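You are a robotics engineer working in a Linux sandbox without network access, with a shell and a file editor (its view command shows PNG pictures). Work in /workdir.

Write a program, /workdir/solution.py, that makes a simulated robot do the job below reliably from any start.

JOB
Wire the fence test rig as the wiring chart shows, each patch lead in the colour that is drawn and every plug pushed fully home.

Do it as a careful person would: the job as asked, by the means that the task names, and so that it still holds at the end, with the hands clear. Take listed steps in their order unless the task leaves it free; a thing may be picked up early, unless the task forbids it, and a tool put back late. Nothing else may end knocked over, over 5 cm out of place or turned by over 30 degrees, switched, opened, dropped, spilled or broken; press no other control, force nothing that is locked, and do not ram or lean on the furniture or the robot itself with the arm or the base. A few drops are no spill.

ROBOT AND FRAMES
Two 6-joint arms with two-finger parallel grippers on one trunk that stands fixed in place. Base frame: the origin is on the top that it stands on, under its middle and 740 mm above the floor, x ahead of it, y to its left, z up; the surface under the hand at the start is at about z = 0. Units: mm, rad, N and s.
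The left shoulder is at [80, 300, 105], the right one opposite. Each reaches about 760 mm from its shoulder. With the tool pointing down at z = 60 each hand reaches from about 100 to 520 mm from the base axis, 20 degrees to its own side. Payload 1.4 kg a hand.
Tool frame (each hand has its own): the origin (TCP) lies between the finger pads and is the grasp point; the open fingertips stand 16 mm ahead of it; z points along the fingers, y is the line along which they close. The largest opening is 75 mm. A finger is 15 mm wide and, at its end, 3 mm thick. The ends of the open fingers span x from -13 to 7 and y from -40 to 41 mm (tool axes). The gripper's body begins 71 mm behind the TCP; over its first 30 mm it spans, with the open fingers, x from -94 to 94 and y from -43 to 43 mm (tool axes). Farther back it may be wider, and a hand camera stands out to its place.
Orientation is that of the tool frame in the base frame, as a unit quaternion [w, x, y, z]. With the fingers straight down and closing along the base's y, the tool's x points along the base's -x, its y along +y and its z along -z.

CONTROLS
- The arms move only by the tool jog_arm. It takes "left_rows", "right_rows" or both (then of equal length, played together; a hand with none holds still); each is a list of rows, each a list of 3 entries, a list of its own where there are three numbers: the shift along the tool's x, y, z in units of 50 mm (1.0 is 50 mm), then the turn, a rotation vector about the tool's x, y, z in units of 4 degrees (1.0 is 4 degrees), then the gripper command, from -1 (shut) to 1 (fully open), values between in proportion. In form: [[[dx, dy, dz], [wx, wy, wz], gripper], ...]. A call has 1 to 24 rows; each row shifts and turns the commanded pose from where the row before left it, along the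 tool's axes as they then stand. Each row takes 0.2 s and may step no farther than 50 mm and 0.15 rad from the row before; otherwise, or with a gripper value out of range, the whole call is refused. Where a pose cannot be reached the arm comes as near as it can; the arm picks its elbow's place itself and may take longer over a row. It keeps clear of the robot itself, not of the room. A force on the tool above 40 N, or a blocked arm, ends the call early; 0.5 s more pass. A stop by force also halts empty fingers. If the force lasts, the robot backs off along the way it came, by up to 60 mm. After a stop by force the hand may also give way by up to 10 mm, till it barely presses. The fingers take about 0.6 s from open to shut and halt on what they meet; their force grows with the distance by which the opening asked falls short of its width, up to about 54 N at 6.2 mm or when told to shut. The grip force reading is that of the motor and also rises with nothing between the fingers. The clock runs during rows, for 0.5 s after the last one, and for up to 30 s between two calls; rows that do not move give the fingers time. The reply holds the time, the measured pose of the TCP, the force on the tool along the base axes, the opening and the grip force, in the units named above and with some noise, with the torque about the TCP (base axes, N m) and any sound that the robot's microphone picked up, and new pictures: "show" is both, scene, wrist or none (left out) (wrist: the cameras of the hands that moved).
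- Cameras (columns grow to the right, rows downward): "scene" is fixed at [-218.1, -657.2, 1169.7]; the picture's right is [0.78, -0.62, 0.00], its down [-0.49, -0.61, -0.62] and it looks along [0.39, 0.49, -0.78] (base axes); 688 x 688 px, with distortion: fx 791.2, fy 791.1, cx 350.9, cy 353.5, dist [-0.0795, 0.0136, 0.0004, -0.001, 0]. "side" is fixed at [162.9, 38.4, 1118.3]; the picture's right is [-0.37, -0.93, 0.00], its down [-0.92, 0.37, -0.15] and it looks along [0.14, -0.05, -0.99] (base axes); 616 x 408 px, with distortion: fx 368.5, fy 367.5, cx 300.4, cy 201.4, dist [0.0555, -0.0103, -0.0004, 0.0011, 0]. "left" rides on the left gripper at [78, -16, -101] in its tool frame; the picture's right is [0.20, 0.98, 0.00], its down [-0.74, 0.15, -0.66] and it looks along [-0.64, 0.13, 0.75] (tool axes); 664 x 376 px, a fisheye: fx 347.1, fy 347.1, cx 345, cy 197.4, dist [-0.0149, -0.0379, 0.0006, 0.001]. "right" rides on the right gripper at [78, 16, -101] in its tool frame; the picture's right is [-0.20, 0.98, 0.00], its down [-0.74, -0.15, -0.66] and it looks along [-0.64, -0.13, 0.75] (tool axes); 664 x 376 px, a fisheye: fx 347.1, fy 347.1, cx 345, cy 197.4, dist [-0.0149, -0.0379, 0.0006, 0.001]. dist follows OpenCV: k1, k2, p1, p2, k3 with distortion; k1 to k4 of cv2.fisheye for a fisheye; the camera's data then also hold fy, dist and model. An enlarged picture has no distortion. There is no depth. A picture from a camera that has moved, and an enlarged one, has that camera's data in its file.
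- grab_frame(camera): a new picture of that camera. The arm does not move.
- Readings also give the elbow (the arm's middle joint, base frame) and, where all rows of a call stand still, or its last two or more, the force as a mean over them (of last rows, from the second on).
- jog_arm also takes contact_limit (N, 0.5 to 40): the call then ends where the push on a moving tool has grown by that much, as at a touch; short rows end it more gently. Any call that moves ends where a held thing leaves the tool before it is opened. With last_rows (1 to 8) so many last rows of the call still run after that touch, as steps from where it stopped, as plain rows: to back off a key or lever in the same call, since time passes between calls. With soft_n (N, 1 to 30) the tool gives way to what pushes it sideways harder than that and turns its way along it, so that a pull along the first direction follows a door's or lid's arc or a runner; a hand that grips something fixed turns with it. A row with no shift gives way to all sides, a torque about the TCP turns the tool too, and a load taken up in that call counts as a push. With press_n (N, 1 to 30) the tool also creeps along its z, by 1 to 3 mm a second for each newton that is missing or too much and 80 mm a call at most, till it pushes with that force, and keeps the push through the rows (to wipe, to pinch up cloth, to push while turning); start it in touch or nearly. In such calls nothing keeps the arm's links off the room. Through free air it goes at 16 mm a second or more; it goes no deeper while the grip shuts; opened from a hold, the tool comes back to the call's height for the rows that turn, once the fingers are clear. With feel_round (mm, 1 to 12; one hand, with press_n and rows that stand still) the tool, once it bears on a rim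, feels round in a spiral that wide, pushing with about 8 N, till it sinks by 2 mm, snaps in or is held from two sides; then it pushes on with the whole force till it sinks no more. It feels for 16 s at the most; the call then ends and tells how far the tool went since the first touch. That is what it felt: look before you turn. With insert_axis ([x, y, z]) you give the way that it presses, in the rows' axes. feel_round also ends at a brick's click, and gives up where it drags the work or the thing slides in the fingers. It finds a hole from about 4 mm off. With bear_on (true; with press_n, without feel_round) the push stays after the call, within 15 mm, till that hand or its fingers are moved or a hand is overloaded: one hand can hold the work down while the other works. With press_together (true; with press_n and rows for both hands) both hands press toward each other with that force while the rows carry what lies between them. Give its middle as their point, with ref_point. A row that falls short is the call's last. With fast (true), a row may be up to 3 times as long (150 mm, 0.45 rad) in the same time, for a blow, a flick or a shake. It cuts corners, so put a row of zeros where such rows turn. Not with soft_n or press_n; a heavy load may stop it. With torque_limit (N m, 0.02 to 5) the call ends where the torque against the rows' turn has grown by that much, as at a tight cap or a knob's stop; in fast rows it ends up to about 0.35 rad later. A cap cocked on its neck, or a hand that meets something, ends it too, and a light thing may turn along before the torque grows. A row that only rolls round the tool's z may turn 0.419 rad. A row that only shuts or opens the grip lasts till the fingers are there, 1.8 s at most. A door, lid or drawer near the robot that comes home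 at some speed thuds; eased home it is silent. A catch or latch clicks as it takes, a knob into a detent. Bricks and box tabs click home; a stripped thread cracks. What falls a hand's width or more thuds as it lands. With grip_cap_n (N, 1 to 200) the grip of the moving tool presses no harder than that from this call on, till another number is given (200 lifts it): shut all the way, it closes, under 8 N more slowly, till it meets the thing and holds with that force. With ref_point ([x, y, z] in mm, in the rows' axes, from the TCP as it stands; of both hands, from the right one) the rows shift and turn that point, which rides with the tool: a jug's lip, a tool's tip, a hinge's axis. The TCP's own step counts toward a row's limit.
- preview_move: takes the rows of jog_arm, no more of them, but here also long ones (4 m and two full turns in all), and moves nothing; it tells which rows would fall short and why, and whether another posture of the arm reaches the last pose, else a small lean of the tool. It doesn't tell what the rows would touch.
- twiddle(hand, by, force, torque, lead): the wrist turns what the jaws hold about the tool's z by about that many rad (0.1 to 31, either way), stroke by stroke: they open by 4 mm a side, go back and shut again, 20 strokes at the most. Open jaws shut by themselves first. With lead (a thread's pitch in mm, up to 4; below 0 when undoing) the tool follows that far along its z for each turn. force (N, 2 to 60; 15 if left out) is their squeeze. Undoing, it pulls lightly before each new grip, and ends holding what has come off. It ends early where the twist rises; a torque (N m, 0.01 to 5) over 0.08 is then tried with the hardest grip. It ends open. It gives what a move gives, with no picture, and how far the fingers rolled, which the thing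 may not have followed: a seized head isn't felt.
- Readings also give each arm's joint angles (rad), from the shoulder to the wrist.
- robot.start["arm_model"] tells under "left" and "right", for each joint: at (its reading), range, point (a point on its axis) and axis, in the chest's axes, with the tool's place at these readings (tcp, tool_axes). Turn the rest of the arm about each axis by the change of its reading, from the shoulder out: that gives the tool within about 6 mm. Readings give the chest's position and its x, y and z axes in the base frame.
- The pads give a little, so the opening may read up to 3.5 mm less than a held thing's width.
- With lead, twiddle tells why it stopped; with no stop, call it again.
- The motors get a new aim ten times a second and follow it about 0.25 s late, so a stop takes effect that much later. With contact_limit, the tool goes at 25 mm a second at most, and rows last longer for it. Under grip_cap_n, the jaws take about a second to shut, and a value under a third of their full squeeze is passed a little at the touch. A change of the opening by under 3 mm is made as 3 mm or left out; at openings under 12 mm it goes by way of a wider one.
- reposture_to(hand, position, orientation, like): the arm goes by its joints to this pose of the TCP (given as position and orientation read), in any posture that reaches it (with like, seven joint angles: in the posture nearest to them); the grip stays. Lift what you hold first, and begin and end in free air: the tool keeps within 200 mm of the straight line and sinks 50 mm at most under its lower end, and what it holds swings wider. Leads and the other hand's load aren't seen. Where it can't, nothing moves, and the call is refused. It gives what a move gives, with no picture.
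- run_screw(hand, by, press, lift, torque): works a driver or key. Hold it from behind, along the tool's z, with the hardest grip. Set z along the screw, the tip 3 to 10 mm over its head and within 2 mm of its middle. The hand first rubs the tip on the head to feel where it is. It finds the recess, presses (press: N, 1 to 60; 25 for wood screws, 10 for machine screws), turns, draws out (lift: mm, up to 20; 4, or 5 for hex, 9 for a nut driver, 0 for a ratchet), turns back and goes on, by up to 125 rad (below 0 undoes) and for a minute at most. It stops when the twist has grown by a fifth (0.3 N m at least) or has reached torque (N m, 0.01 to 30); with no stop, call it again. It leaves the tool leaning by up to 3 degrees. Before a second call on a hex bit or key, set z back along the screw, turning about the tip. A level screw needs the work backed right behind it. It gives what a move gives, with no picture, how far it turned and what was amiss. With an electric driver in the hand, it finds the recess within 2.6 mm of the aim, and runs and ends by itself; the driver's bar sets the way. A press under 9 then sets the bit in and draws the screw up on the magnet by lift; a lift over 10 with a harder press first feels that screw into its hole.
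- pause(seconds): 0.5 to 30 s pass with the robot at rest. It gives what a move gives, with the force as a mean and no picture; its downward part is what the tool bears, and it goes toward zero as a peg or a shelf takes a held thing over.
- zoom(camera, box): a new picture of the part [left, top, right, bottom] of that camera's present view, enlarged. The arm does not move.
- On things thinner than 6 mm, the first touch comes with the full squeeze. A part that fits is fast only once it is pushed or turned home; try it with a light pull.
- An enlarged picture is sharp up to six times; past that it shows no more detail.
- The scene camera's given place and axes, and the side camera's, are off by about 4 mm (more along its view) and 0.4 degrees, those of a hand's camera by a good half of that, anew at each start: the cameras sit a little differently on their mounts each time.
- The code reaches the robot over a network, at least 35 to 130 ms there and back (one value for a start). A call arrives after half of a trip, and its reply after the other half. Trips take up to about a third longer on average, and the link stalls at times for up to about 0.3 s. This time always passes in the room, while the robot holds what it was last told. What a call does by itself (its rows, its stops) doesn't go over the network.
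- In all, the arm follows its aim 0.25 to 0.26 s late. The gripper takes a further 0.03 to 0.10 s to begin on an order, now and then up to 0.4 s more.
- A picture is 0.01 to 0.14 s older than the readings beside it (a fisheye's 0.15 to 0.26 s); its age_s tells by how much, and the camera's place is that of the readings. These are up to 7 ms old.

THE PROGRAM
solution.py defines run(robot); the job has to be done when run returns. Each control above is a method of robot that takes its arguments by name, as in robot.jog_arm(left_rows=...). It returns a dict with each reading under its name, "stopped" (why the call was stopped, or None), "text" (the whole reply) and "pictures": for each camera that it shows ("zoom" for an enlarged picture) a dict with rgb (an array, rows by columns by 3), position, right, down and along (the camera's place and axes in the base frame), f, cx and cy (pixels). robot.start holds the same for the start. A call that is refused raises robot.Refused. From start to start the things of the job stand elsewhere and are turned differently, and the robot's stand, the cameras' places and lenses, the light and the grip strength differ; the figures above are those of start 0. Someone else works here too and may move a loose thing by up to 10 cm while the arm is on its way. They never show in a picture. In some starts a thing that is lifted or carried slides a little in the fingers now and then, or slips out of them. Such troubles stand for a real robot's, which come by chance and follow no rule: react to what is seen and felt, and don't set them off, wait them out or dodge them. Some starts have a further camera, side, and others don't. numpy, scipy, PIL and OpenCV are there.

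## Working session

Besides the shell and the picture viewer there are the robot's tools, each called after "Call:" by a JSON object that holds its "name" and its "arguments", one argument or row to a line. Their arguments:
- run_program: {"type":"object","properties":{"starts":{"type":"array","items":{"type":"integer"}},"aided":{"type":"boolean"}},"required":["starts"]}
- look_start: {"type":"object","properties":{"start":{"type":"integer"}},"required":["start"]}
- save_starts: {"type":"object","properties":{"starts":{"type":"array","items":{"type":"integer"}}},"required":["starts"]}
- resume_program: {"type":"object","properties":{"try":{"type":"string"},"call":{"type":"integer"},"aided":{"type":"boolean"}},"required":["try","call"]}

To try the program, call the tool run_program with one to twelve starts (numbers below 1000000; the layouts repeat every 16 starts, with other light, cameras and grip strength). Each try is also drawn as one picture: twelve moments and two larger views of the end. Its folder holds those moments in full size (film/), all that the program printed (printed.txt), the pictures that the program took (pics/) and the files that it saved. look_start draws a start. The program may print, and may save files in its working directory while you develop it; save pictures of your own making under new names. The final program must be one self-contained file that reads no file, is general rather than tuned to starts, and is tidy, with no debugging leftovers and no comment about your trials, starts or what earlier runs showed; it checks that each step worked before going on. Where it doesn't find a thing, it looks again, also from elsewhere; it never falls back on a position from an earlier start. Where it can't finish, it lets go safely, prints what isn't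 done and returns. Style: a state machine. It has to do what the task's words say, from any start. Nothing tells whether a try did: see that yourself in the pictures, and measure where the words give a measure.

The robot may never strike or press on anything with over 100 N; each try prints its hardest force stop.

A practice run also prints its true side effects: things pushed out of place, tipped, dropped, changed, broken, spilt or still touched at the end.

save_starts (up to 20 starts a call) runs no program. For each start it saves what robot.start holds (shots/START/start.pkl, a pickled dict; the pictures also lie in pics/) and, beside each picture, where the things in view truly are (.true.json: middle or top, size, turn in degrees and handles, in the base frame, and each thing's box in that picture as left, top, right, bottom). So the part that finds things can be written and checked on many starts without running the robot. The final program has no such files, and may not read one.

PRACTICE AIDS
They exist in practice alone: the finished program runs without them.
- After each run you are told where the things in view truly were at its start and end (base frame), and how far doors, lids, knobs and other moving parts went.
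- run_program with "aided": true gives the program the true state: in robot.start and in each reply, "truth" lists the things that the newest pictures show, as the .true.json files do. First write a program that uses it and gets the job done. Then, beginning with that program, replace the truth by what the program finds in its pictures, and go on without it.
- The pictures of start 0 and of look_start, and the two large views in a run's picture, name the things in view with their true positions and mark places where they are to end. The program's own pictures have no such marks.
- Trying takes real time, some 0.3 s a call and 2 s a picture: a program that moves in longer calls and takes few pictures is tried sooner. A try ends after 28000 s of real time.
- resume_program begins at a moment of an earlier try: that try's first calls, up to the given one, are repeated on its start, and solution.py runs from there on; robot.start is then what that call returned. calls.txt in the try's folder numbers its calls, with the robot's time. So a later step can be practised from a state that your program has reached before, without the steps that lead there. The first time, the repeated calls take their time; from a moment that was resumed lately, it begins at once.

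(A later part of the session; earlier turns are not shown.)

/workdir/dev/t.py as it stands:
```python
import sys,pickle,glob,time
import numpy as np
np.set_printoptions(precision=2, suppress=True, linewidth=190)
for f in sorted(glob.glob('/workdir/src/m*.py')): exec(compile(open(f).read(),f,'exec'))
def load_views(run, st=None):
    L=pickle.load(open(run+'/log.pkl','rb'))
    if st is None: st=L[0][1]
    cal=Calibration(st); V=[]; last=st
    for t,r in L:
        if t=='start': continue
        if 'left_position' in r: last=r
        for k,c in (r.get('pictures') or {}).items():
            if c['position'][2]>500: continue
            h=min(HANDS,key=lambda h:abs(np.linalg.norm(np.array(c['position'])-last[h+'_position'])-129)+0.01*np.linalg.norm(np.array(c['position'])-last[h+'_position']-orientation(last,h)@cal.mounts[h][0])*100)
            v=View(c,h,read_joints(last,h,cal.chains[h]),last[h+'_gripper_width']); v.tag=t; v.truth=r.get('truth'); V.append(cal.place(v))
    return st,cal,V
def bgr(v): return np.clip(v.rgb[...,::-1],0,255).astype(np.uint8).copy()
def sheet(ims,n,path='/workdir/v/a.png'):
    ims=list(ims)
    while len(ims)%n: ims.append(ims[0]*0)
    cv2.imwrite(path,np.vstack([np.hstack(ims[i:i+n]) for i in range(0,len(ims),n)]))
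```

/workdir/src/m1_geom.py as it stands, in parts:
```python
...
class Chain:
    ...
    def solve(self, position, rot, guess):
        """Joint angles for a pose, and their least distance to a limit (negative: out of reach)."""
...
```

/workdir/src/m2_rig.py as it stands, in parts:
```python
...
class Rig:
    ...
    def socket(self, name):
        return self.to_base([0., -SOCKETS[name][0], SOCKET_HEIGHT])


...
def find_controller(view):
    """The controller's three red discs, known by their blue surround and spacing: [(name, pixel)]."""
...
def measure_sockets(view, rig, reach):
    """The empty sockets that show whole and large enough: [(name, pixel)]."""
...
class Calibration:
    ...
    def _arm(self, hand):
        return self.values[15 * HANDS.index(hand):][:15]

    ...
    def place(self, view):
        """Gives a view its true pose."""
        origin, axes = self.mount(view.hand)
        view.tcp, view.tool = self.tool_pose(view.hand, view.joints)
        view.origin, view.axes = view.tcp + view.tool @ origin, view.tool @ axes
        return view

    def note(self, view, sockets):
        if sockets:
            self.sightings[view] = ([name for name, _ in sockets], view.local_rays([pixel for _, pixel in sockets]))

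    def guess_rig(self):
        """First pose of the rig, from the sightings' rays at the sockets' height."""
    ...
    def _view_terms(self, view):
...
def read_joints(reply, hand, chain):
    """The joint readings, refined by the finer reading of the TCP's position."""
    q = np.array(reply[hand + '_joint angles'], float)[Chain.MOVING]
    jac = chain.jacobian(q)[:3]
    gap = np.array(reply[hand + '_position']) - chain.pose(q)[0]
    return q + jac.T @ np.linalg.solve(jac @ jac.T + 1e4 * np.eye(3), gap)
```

View /workdir/v/a.png

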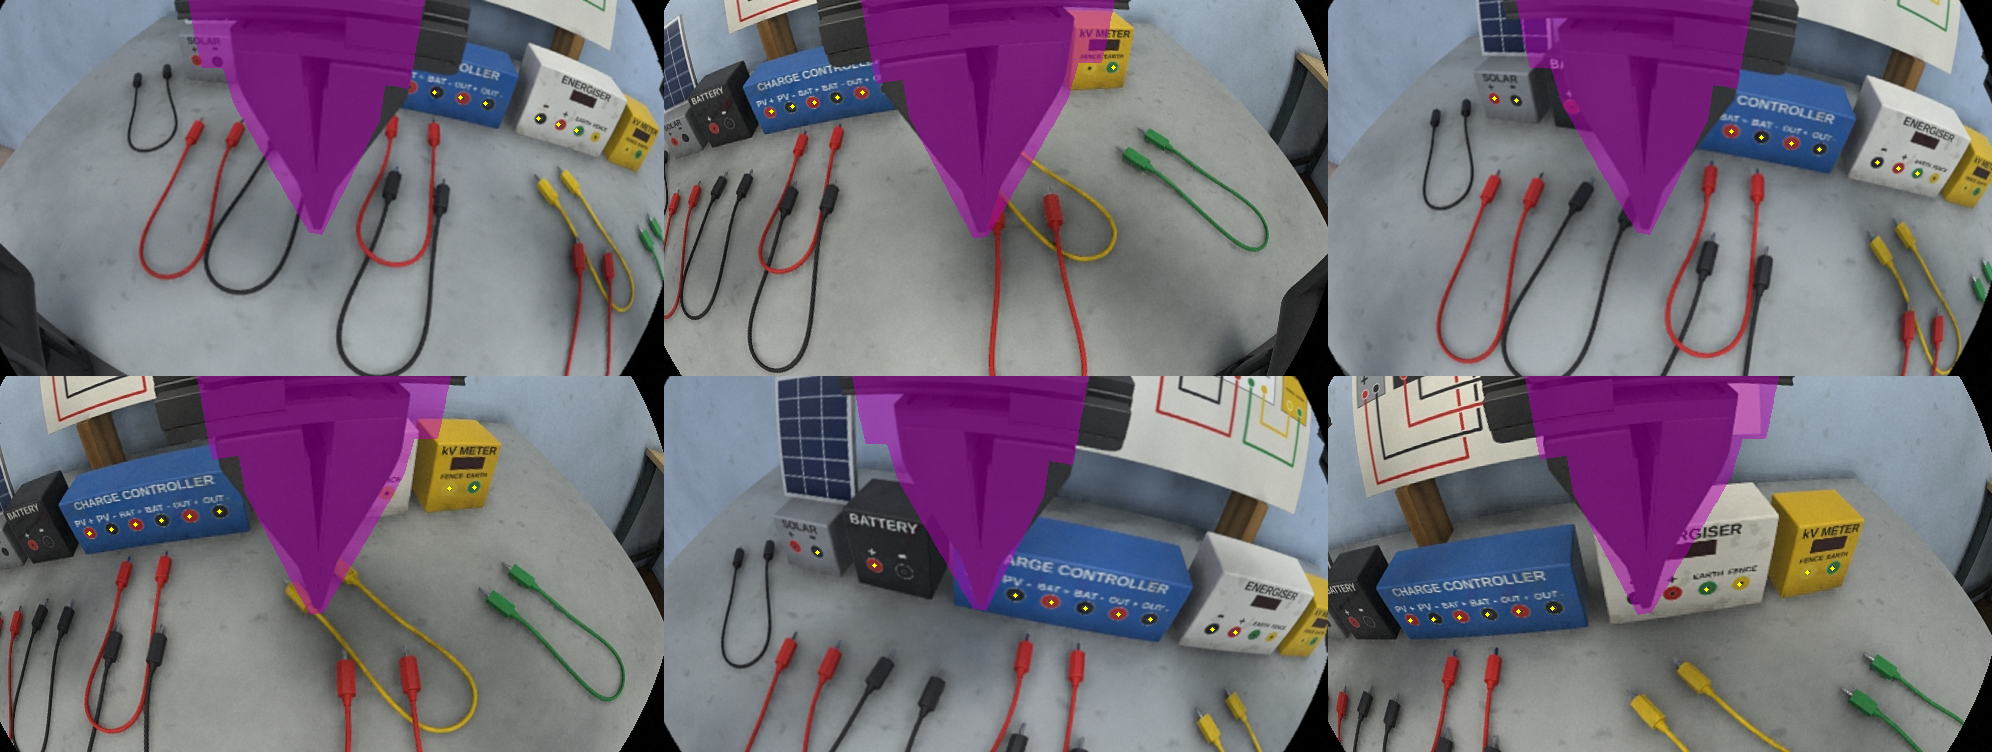

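```bash
cd /workdir && cat > dev/c2.py <<'EOF'
exec(open('/workdir/dev/t.py').read())
def calib(cal,V):
    for v in V: cal.note(v,find_controller(v))
    cal.guess_rig(); cal.solve(1.5)
    for reach in (10,5,2):
        cal.sightings={}
        for v in V: cal.note(cal.place(v),measure_sockets(v,cal.rig,reach))
        m=cal.solve()
    return m
def show(cal,V,detail=True):
    for h in HANDS:
        a=cal._arm(h); print('  ',h,np.degrees(a[:6]),np.degrees(a[6:9]),a[9:12],np.degrees(a[12:]))
        for v in V:
            if v.hand!=h or v not in cal.sightings or not detail: continue
            r,j,sc=cal._view_terms(v); r=r*347; sl=sc/cal.SCATTER*347
            x=np.linalg.solve(sl.T@sl+np.diag([1e-4]*3+[1]*3),sl.T@r)
            print('     ',v.tag,v.tcp,len(r)//2,'mean',r.reshape(-1,2).mean(0),'sd',r.reshape(-1,2).std(0),'pnp rms %.2f'%np.sqrt(((r-sl@x)**2).mean()))
    print('  rig',cal.values[30:32],np.degrees(cal.values[32]))
if __name__=='__main__':
    st0=pickle.load(open('runs/014_start0/log.pkl','rb'))[0][1]
    st,cal,V=load_views('runs/003_start0',st0); V=[v for v in V if v.tag[:3] in('cal','fac')]; print(calib(cal,V)); show(cal,V)
    st,cal,V=load_views('runs/007_start3'); print(calib(cal,V)); show(cal,V)
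EOF
python3 dev/c2.py
```

```text
0.8230876013717028
   left [ 0.39 -0.34 -0.51 -0.94 -0.43 -0.4 ] [0.53 0.48 0.16] [-3.97  0.97 -1.47] [ 0.09 -0.08 -0.01]
      face_left [375.14 334.06  66.24] 1 mean [ 0.78 -0.22] sd [0. 0.] pnp rms 0.00
      cal_left [375.14 334.06  66.24] 1 mean [ 0.6  -0.34] sd [0. 0.] pnp rms 0.00
      face_left [368.97 218.16  62.46] 1 mean [-0.   -0.14] sd [0. 0.] pnp rms 0.00
      cal_left [368.97 218.16  62.46] 1 mean [-0.15 -0.27] sd [0. 0.] pnp rms 0.00
      face_left [368.74  93.88  62.43] 1 mean [-0.48  0.27] sd [0. 0.] pnp rms 0.00
      cal_left [368.74  93.88  62.43] 3 mean [-0.6   0.15] sd [0.31 0.12] pnp rms 0.01
      face_left [369.42  -5.27  60.58] 1 mean [-0.69  0.34] sd [0. 0.] pnp rms 0.00
      cal_left [369.42  -5.27  60.58] 2 mean [-1.01  0.16] sd [0.11 0.02] pnp rms 0.00
      face_left [ 367.36 -105.62   61.65] 1 mean [-0.17 -0.21] sd [0. 0.] pnp rms 0.00
      cal_left [ 367.36 -105.62   61.65] 3 mean [-0.35 -0.34] sd [0.3  0.21] pnp rms 0.00
      cal_left [300.38  -8.06 117.58] 7 mean [1.54 0.84] sd [0.45 0.16] pnp rms 0.02
      cal_left [262.94  93.07 148.57] 4 mean [0.29 0.09] sd [0.09 0.18] pnp rms 0.01
      cal_left [332.07  95.62 111.49] 6 mean [0.84 0.77] sd [0.12 0.03] pnp rms 0.01
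      cal_left [329.51  96.25 109.11] 4 mean [-0.2  -0.75] sd [0.15 0.1 ] pnp rms 0.03
      cal_left [283.47 195.3   53.04] 3 mean [1.   0.04] sd [0.05 0.03] pnp rms 0.00
      cal_left [382.23 195.93 139.96] 4 mean [0.62 0.03] sd [0.17 0.31] pnp rms 0.04
      cal_left [285.26 329.73 131.39] 2 mean [-0.77  0.14] sd [0.01 0.03] pnp rms 0.00
      cal_left [347.24 400.49  64.9 ] 2 mean [-0.16 -0.03] sd [0.05 0.16] pnp rms 0.00
      cal_left [362.43 297.81 110.28] 4 mean [-1.26 -0.57] sd [0.05 0.15] pnp rms 0.04
      cal_left [202.13 247.55 198.66] 6 mean [-0.4  -0.43] sd [0.17 0.08] pnp rms 0.02
   right [-1.5  -0.34 -0.35  0.14 -2.8  -0.33] [0.65 0.62 0.09] [-5.8   1.51 -2.43] [-0.07  0.14 -0.11]
      face_right [ 368.54 -348.3    61.11] 2 mean [-1.05 -0.43] sd [0.05 0.04] pnp rms 0.00
      cal_right [ 368.54 -348.3    61.11] 3 mean [-1.07 -0.65] sd [0.21 0.12] pnp rms 0.00
      face_right [ 363.36 -250.51   53.65] 2 mean [ 0.96 -0.09] sd [0.   0.04] pnp rms 0.00
      cal_right [ 363.36 -250.51   53.65] 4 mean [ 0.75 -0.22] sd [0.05 0.1 ] pnp rms 0.02
      face_right [ 366.4  -162.05   55.  ] 2 mean [ 0.88 -0.25] sd [0.13 0.  ] pnp rms 0.00
      cal_right [ 366.4  -162.05   55.  ] 3 mean [ 0.69 -0.33] sd [0.1  0.13] pnp rms 0.01
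      face_right [368.21 -55.17  53.78] 2 mean [1.18 0.15] sd [0.03 0.03] pnp rms 0.00
      cal_right [368.21 -55.17  53.78] 4 mean [ 0.9  -0.01] sd [0.1  0.07] pnp rms 0.01
      face_right [370.43  54.13  53.94] 1 mean [0.11 0.17] sd [0. 0.] pnp rms 0.00
      cal_right [370.43  54.13  53.94] 3 mean [ 0.02 -0.04] sd [0.14 0.33] pnp rms 0.01
      cal_right [301.97  -2.71 111.84] 6 mean [-0.04  0.3 ] sd [0.08 0.09] pnp rms 0.03
      cal_right [261.05 -97.56 145.94] 3 mean [-1.2  0.6] sd [0.21 0.21] pnp rms 0.01
      cal_right [ 328.1  -101.27  106.04] 6 mean [-1.45  1.03] sd [0.28 0.11] pnp rms 0.01
      cal_right [ 326.09 -104.91  104.95] 6 mean [-0.15 -0.01] sd [0.05 0.14] pnp rms 0.04
      cal_right [ 277.51 -197.96   47.43] 5 mean [-1.38  0.1 ] sd [0.06 0.17] pnp rms 0.03
      cal_right [ 376.02 -199.93  138.59] 6 mean [-0.84  0.09] sd [0.38 0.35] pnp rms 0.06
      cal_right [ 281.43 -328.93  129.25] 5 mean [ 0.82 -0.04] sd [0.16 0.06] pnp rms 0.02
      cal_right [ 340.6  -399.99   60.66] 4 mean [-0.19  0.2 ] sd [0.11 0.29] pnp rms 0.03
      cal_right [ 356.42 -300.75  106.76] 4 mean [ 1.55 -0.45] sd [0.11 0.12] pnp rms 0.03
      cal_right [ 197.65 -247.05  197.55] 7 mean [ 0.03 -0.67] sd [0.29 0.05] pnp rms 0.01
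  rig [429.34 309.31] -0.5970241373233738
0.7274471413558458
   left [-0.78  0.51 -1.72 -0.21 -0.37  1.38] [ 0.18  0.81 -0.02] [ 4.99 -0.19 -8.2 ] [ 0.04 -0.   -0.05]
      cal_left [223.72 300.28 211.13] 5 mean [-0.06 -0.41] sd [0.18 0.03] pnp rms 0.02
      cal_left [292.42 373.51 114.89] 4 mean [0.35 1.2 ] sd [0.06 0.07] pnp rms 0.01
      cal_left [283.25 219.59  63.62] 5 mean [ 0.76 -0.21] sd [0.28 0.23] pnp rms 0.01
      cal_left [293.41 108.91 110.77] 6 mean [ 0.77 -0.81] sd [0.32 0.09] pnp rms 0.01
      cal_left [274.82 148.94 161.14] 5 mean [0.75 0.76] sd [0.1 0.1] pnp rms 0.02
      tips_left [274.82 148.94 161.14] 4 mean [0.05 0.78] sd [0.06 0.04] pnp rms 0.02
      map_left [196.94 116.19 151.22] 6 mean [-2.36 -0.52] sd [0.03 0.15] pnp rms 0.06
      map_left [273.15 118.46 160.14] 9 mean [-0.04 -0.1 ] sd [0.06 0.2 ] pnp rms 0.04
      map_left [353.15 118.1  179.67] 9 mean [0.62 0.48] sd [0.24 0.05] pnp rms 0.05
      map_left [351.26 352.51 179.39] 4 mean [-1.02  0.21] sd [0.2  0.09] pnp rms 0.01
      map_left [277.38 350.88 160.4 ] 5 mean [ 0.15 -1.11] sd [0.11 0.13] pnp rms 0.04
      map_left [197.44 350.94 146.46] 6 mean [-0.03 -0.75] sd [0.09 0.12] pnp rms 0.07
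   right [ 0.65 -0.04 -0.94 -2.8  -0.82 -4.44] [0.4  0.58 0.11] [ 1.11 -1.5  -4.64] [ 0.2  -0.07 -0.02]
      cal_right [ 233.97 -300.09  212.78] 5 mean [-0.24 -0.34] sd [0.07 0.03] pnp rms 0.02
      cal_right [ 304.01 -373.15  117.73] 2 mean [0.27 0.48] sd [0.02 0.04] pnp rms 0.00
      cal_right [ 290.52 -213.77   69.62] 5 mean [-0.15 -0.29] sd [0.07 0.08] pnp rms 0.02
      cal_right [ 294.43 -101.33  112.96] 7 mean [ 0.55 -0.21] sd [0.15 0.18] pnp rms 0.02
      cal_right [ 275.12 -141.61  160.29] 4 mean [-0.34  0.02] sd [0.04 0.04] pnp rms 0.01
      tips_right [ 275.12 -141.61  160.29] 4 mean [-0.04  0.21] sd [0.02 0.03] pnp rms 0.01
      map_right [ 196.91 -110.64  149.56] 6 mean [ 1.38 -0.38] sd [0.1  0.35] pnp rms 0.03
      map_right [ 276.73 -111.19  159.02] 8 mean [-0.26  0.06] sd [0.17 0.09] pnp rms 0.05
      map_right [ 355.26 -108.58  179.67] 10 mean [-1.44  0.58] sd [0.22 0.05] pnp rms 0.04
      map_right [ 362.27 -348.94  178.41] 6 mean [ 0.49 -0.01] sd [0.14 0.13] pnp rms 0.07
      map_right [ 288.36 -349.63  159.09] 5 mean [ 0.03 -0.66] sd [0.15 0.1 ] pnp rms 0.05
      map_right [ 208.07 -353.51  144.48] 5 mean [-0.    0.27] sd [0.07 0.05] pnp rms 0.05
  rig [475.28 365.83] 0.8423925649625793
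```

```bash
cd /workdir && cat > dev/c3.py <<'EOF'
exec(open('/workdir/dev/c2.py').read().split("if __name__")[0])
st0=pickle.load(open('runs/014_start0/log.pkl','rb'))[0][1]
D=[]
for run,st in (('003_start0',st0),('007_start3',None),('007_start7',None),('007_start13',None)):
    st,cal,V=load_views('runs/'+run,st); V=[v for v in V if v.tag[:3] in('cal','fac','map','tip')]; calib(cal,V)
    prev={h:read_joints(st,h,cal.chains[h]) for h in HANDS}; sg={h:np.zeros(6) for h in HANDS}
    for v in V:
        d=v.joints-prev[v.hand]; sg[v.hand]=np.where(np.abs(d)>0.01,np.sign(d),sg[v.hand]); v.sg=sg[v.hand].copy(); prev[v.hand]=v.joints
    rows=[]
    for v in cal.sightings:
        r,j,sc=cal._view_terms(v); rows.append((v.hand,v.tag,v.sg,v.focal[0],r,j,sc/cal.SCATTER,v.axes,v.joints))
    D.append((rows,cal.values-cal.prior,cal.SPREAD))
pickle.dump(D,open('/tmp/c3.pkl','wb'))
EOF
python3 dev/c3.py; cat > dev/c4.py <<'EOF'
import pickle,numpy as np
from scipy.optimize import minimize
np.set_printoptions(precision=3, suppress=True, linewidth=190)
D=pickle.load(open('/tmp/c3.pkl','rb'))
def nll(p,verbose=False):
    s=np.exp(p); tot=0
    for rows,val,_ in D:
        sp=np.array(([s[0]*.02]*6+[s[1]*.01]*3+[s[2]*2]*3+[.004]*3)*2+[100,100,.3]+[s[3]*.002]*12+[1,1])
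        n=len(sp); N=np.diag(sp**-2.); x0=np.r_[val,np.zeros(14)]; g=N@x0; c=x0@N@x0; ld=2*np.log(sp).sum()
        for h,tag,sg,f,r,j,sl,ax,q in rows:
            k=15*(h=='right'); Jq=j[:,k:k+6]; J=np.zeros((len(r),n)); J[:,:33]=j; J[:,33+6*(h=='right'):][:,:6]=Jq*sg
            J[:,-2:]=sl[:,3:]@ax[:,:2]/f
            C=(Jq*(s[4:10]*.001)**2)@Jq.T+np.eye(len(r))*((s[10]*.1/f)**2+(s[11]*1e-4)**2)
            W=np.linalg.inv(C); N=N+J.T@W@J; g=g+J.T@W@r; c+=r@W@r; ld+=np.linalg.slogdet(C)[1]
        d=np.linalg.solve(N,g); tot+=0.5*(c-g@d+ld+np.linalg.slogdet(N)[1]); x=x0-d
        if verbose:
            for k in (0,1): print(np.degrees(x[15*k:15*k+9]).round(2),x[15*k+9:15*k+12].round(1),np.degrees(x[15*k+12:15*k+15]).round(2),'play',(x[33+6*k:39+6*k]*1000).round(1))
            print('   px',x[-2:],np.sqrt(np.diag(np.linalg.inv(N)))[-2:])
    return tot
r=minimize(nll,np.zeros(12),method='L-BFGS-B',bounds=[(-4,2)]*12,options=dict(maxiter=40)); print(r.fun,np.exp(r.x)); nll(r.x,True)
EOF
python3 dev/c4.py
```

```text
-6977.397815388053 [1.176 0.438 1.895 0.691 1.687 1.285 0.018 2.155 0.973 1.783 0.692 0.018]
[ 0.44 -0.04 -0.15 -0.86 -0.31 -0.22  0.4   0.08 -0.01] [-3.5  1.7 -2.8] [ 0.18 -0.05 -0.  ] play [-2.   0.  -0.3 -0.4 -0.6 -0.7]
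[-1.29  0.21  0.01  0.23 -2.75 -0.29  0.37  0.09 -0.03] [-5.9  1.2 -4. ] [-0.1   0.29 -0.02] play [-2.5 -0.2 -1.1 -1.4 -0.6 -1.1]
   px [ 0.09 -0.12] [0.596 0.651]
[-1.16  0.06 -0.45 -0.57 -0.59  1.05  0.22  0.12 -0.11] [ 6.2 -0.6 -8.3] [-0.09  0.01 -0.03] play [-0.7  0.9  0.8 -0.8 -1.  -2. ]
[ 0.76  0.02 -0.5  -2.83 -0.66 -4.22  0.26  0.14  0.06] [ 0.9 -0.7 -4.8] [ 0.08  0.22 -0.12] play [-1.4  0.5 -0.5  0.4 -1.  -1.6]
   px [-1.401  0.269] [0.513 0.599]
[ 0.32  0.11 -0.26  2.5   0.5  -2.19  0.24  0.05  0.17] [ 0.2 -1.5 -3.9] [-0.1   0.03  0.07] play [-2.   1.   1.4 -1.5 -1.5 -1.4]
[ 0.32  0.42 -0.6   2.84  0.51 -2.25  0.26  0.09  0.18] [-1.5  3.2 -1.1] [ 0.3   0.12 -0.09] play [-1.1  0.5  1.5  0.6 -1.3 -0.3]
   px [-1.496 -0.611] [0.527 0.606]
[ 0.38  0.   -0.26  1.07 -1.37  0.92  0.24  0.01  0.04] [ 4.3  1.3 -5.5] [-0.17 -0.08 -0.04] play [-1.2  2.1  0.7 -1.3 -1.2 -2.5]
[-1.43  0.66 -0.32  2.84 -1.92  0.77  0.22  0.2   0.04] [-1.8 -3.8 -5.2] [-0.2   0.09  0.05] play [-1.3 -0.1 -0.3 -0.6 -1.3 -1.8]
   px [-2.121  0.584] [0.532 0.603]
```

```bash
cd /workdir && python3 - <<'EOF'
s=open('dev/c3.py').read()
s=s.replace("rows.append((v.hand,v.tag,v.sg,v.focal[0],r,j,sc/cal.SCATTER,v.axes,v.joints))","sl=sc/cal.SCATTER; P=np.repeat(np.array([cal.rig.socket(n) for n in cal.sightings[v][0]])-cal.rig.origin-[0,0,35],2,0); rays=np.repeat(cal.sightings[v][1]@v.axes.T,2,0); al=v.axes[:,2]; dist=np.linalg.norm(P+cal.rig.origin+[0,0,35]-v.origin,axis=1); fo=(sl[:,:3]*(rays-al/ (rays@al)[:,None])).sum(1)*dist; ex=np.c_[-(sl[:,:3]*P).sum(1),-sl[:,2],fo]; rows.append((v.hand,v.tag,v.sg,v.focal[0],r,j,sl,v.axes,ex))")
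s+='''
    W=list(cal.sightings); d=[]
    for a in W:
        for b in W:
            if a.hand==b.hand and np.abs(a.joints-b.joints).max()<1e-9 and a.focal[0]<b.focal[0]:
                for n,r in zip(*cal.sightings[a]):
                    if n in cal.sightings[b][0]:
                        r2=cal.sightings[b][1][cal.sightings[b][0].index(n)]; d.append((r/r[2]-r2/r2[2])[:2]/(1/a.focal[0]-1/b.focal[0]))
    print('pair offset px',np.median(d,0),len(d))
'''
s=s.replace("pickle.dump(D,open('/tmp/c3.pkl','wb'))\n","")+"pickle.dump(D,open('/tmp/c3.pkl','wb'))\n"
open('dev/c3.py','w').write(s)
s=open('dev/c4.py').read()
s=s.replace("+[1,1])","+[.02,5,.01])").replace("np.zeros(14)","np.zeros(15)").replace("J[:,-2:]=sl[:,3:]@ax[:,:2]/f","J[:,-3:]=q").replace("x[-2:],np.sqrt(np.diag(np.linalg.inv(N)))[-2:]","x[-3:],np.sqrt(np.diag(np.linalg.inv(N)))[-3:]")
open('dev/c4.py','w').write(s)
EOF
python3 dev/c3.py; python3 dev/c4.py
```

```text
pair offset px [-0.4  -0.36] 14
pair offset px [ 0.61 -0.44] 8
pair offset px [ 1.65 -1.21] 5
pair offset px [-1.65  0.19] 6
-7008.424720213567 [1.186 0.63  1.346 0.703 1.296 0.941 0.018 2.161 1.256 1.307 0.676 0.018]
[ 0.49  0.09  0.09 -1.34 -0.29 -0.2   0.36  0.18  0.17] [-2.4  1.9  0.1] [ 0.23 -0.05 -0.02] play [-1.8  0.3 -0.   0.1 -0.6 -0. ]
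[-1.29  0.32  0.28 -0.3  -2.72 -0.25  0.35  0.2   0.09] [-4.7  1.3 -1.1] [-0.13  0.26 -0.04] play [-2.4  0.  -0.7 -0.7 -0.8 -0.8]
   px [-0.001 -4.998 -0.   ] [0.001 0.975 0.   ]
[-1.13  0.02  0.67 -1.67 -0.67  1.06  0.45  0.17  0.13] [ 5.9 -0.  -5.1] [-0.16  0.09 -0.04] play [-0.8  0.8  0.9 -1.7 -2.  -1.5]
[ 0.78 -0.    0.53 -3.87 -0.72 -4.18  0.5   0.21  0.31] [ 0.7 -0.9 -1.9] [ 0.09  0.35 -0.1 ] play [-1.7  0.4 -0.3 -0.3 -1.8 -0.7]
   px [ -0.001 -10.215  -0.   ] [0.001 1.179 0.   ]
[ 0.36  0.34  0.05  1.83  0.54 -2.23  0.27  0.2   0.44] [ 0.8 -0.5 -2.5] [-0.02 -0.01  0.07] play [-1.8  1.4  1.6 -1.4 -1.8 -1.2]
[ 0.33  0.65 -0.32  2.15  0.62 -2.15  0.31  0.33  0.32] [-0.9  1.6 -0.4] [ 0.28  0.18 -0.09] play [-0.9  0.5  1.1  0.  -1.6 -0.3]
   px [ 0.005 -6.073  0.   ] [0.001 1.235 0.   ]
[ 0.4  -0.31  0.79  0.43 -1.42  1.03  0.42 -0.16  0.23] [ 4.1  1.  -3.7] [-0.32 -0.13 -0.05] play [-1.2  2.4  0.5 -1.4 -1.8 -2.5]
[-1.32  0.44  0.43  2.24 -2.02  0.77  0.39  0.2   0.21] [-2.1 -2.6 -2.9] [-0.11 -0.05  0.06] play [-1.4 -0.2 -0.4 -1.1 -1.7 -1.2]
   px [-0.005 -4.905 -0.   ] [0.001 1.294 0.   ]
```

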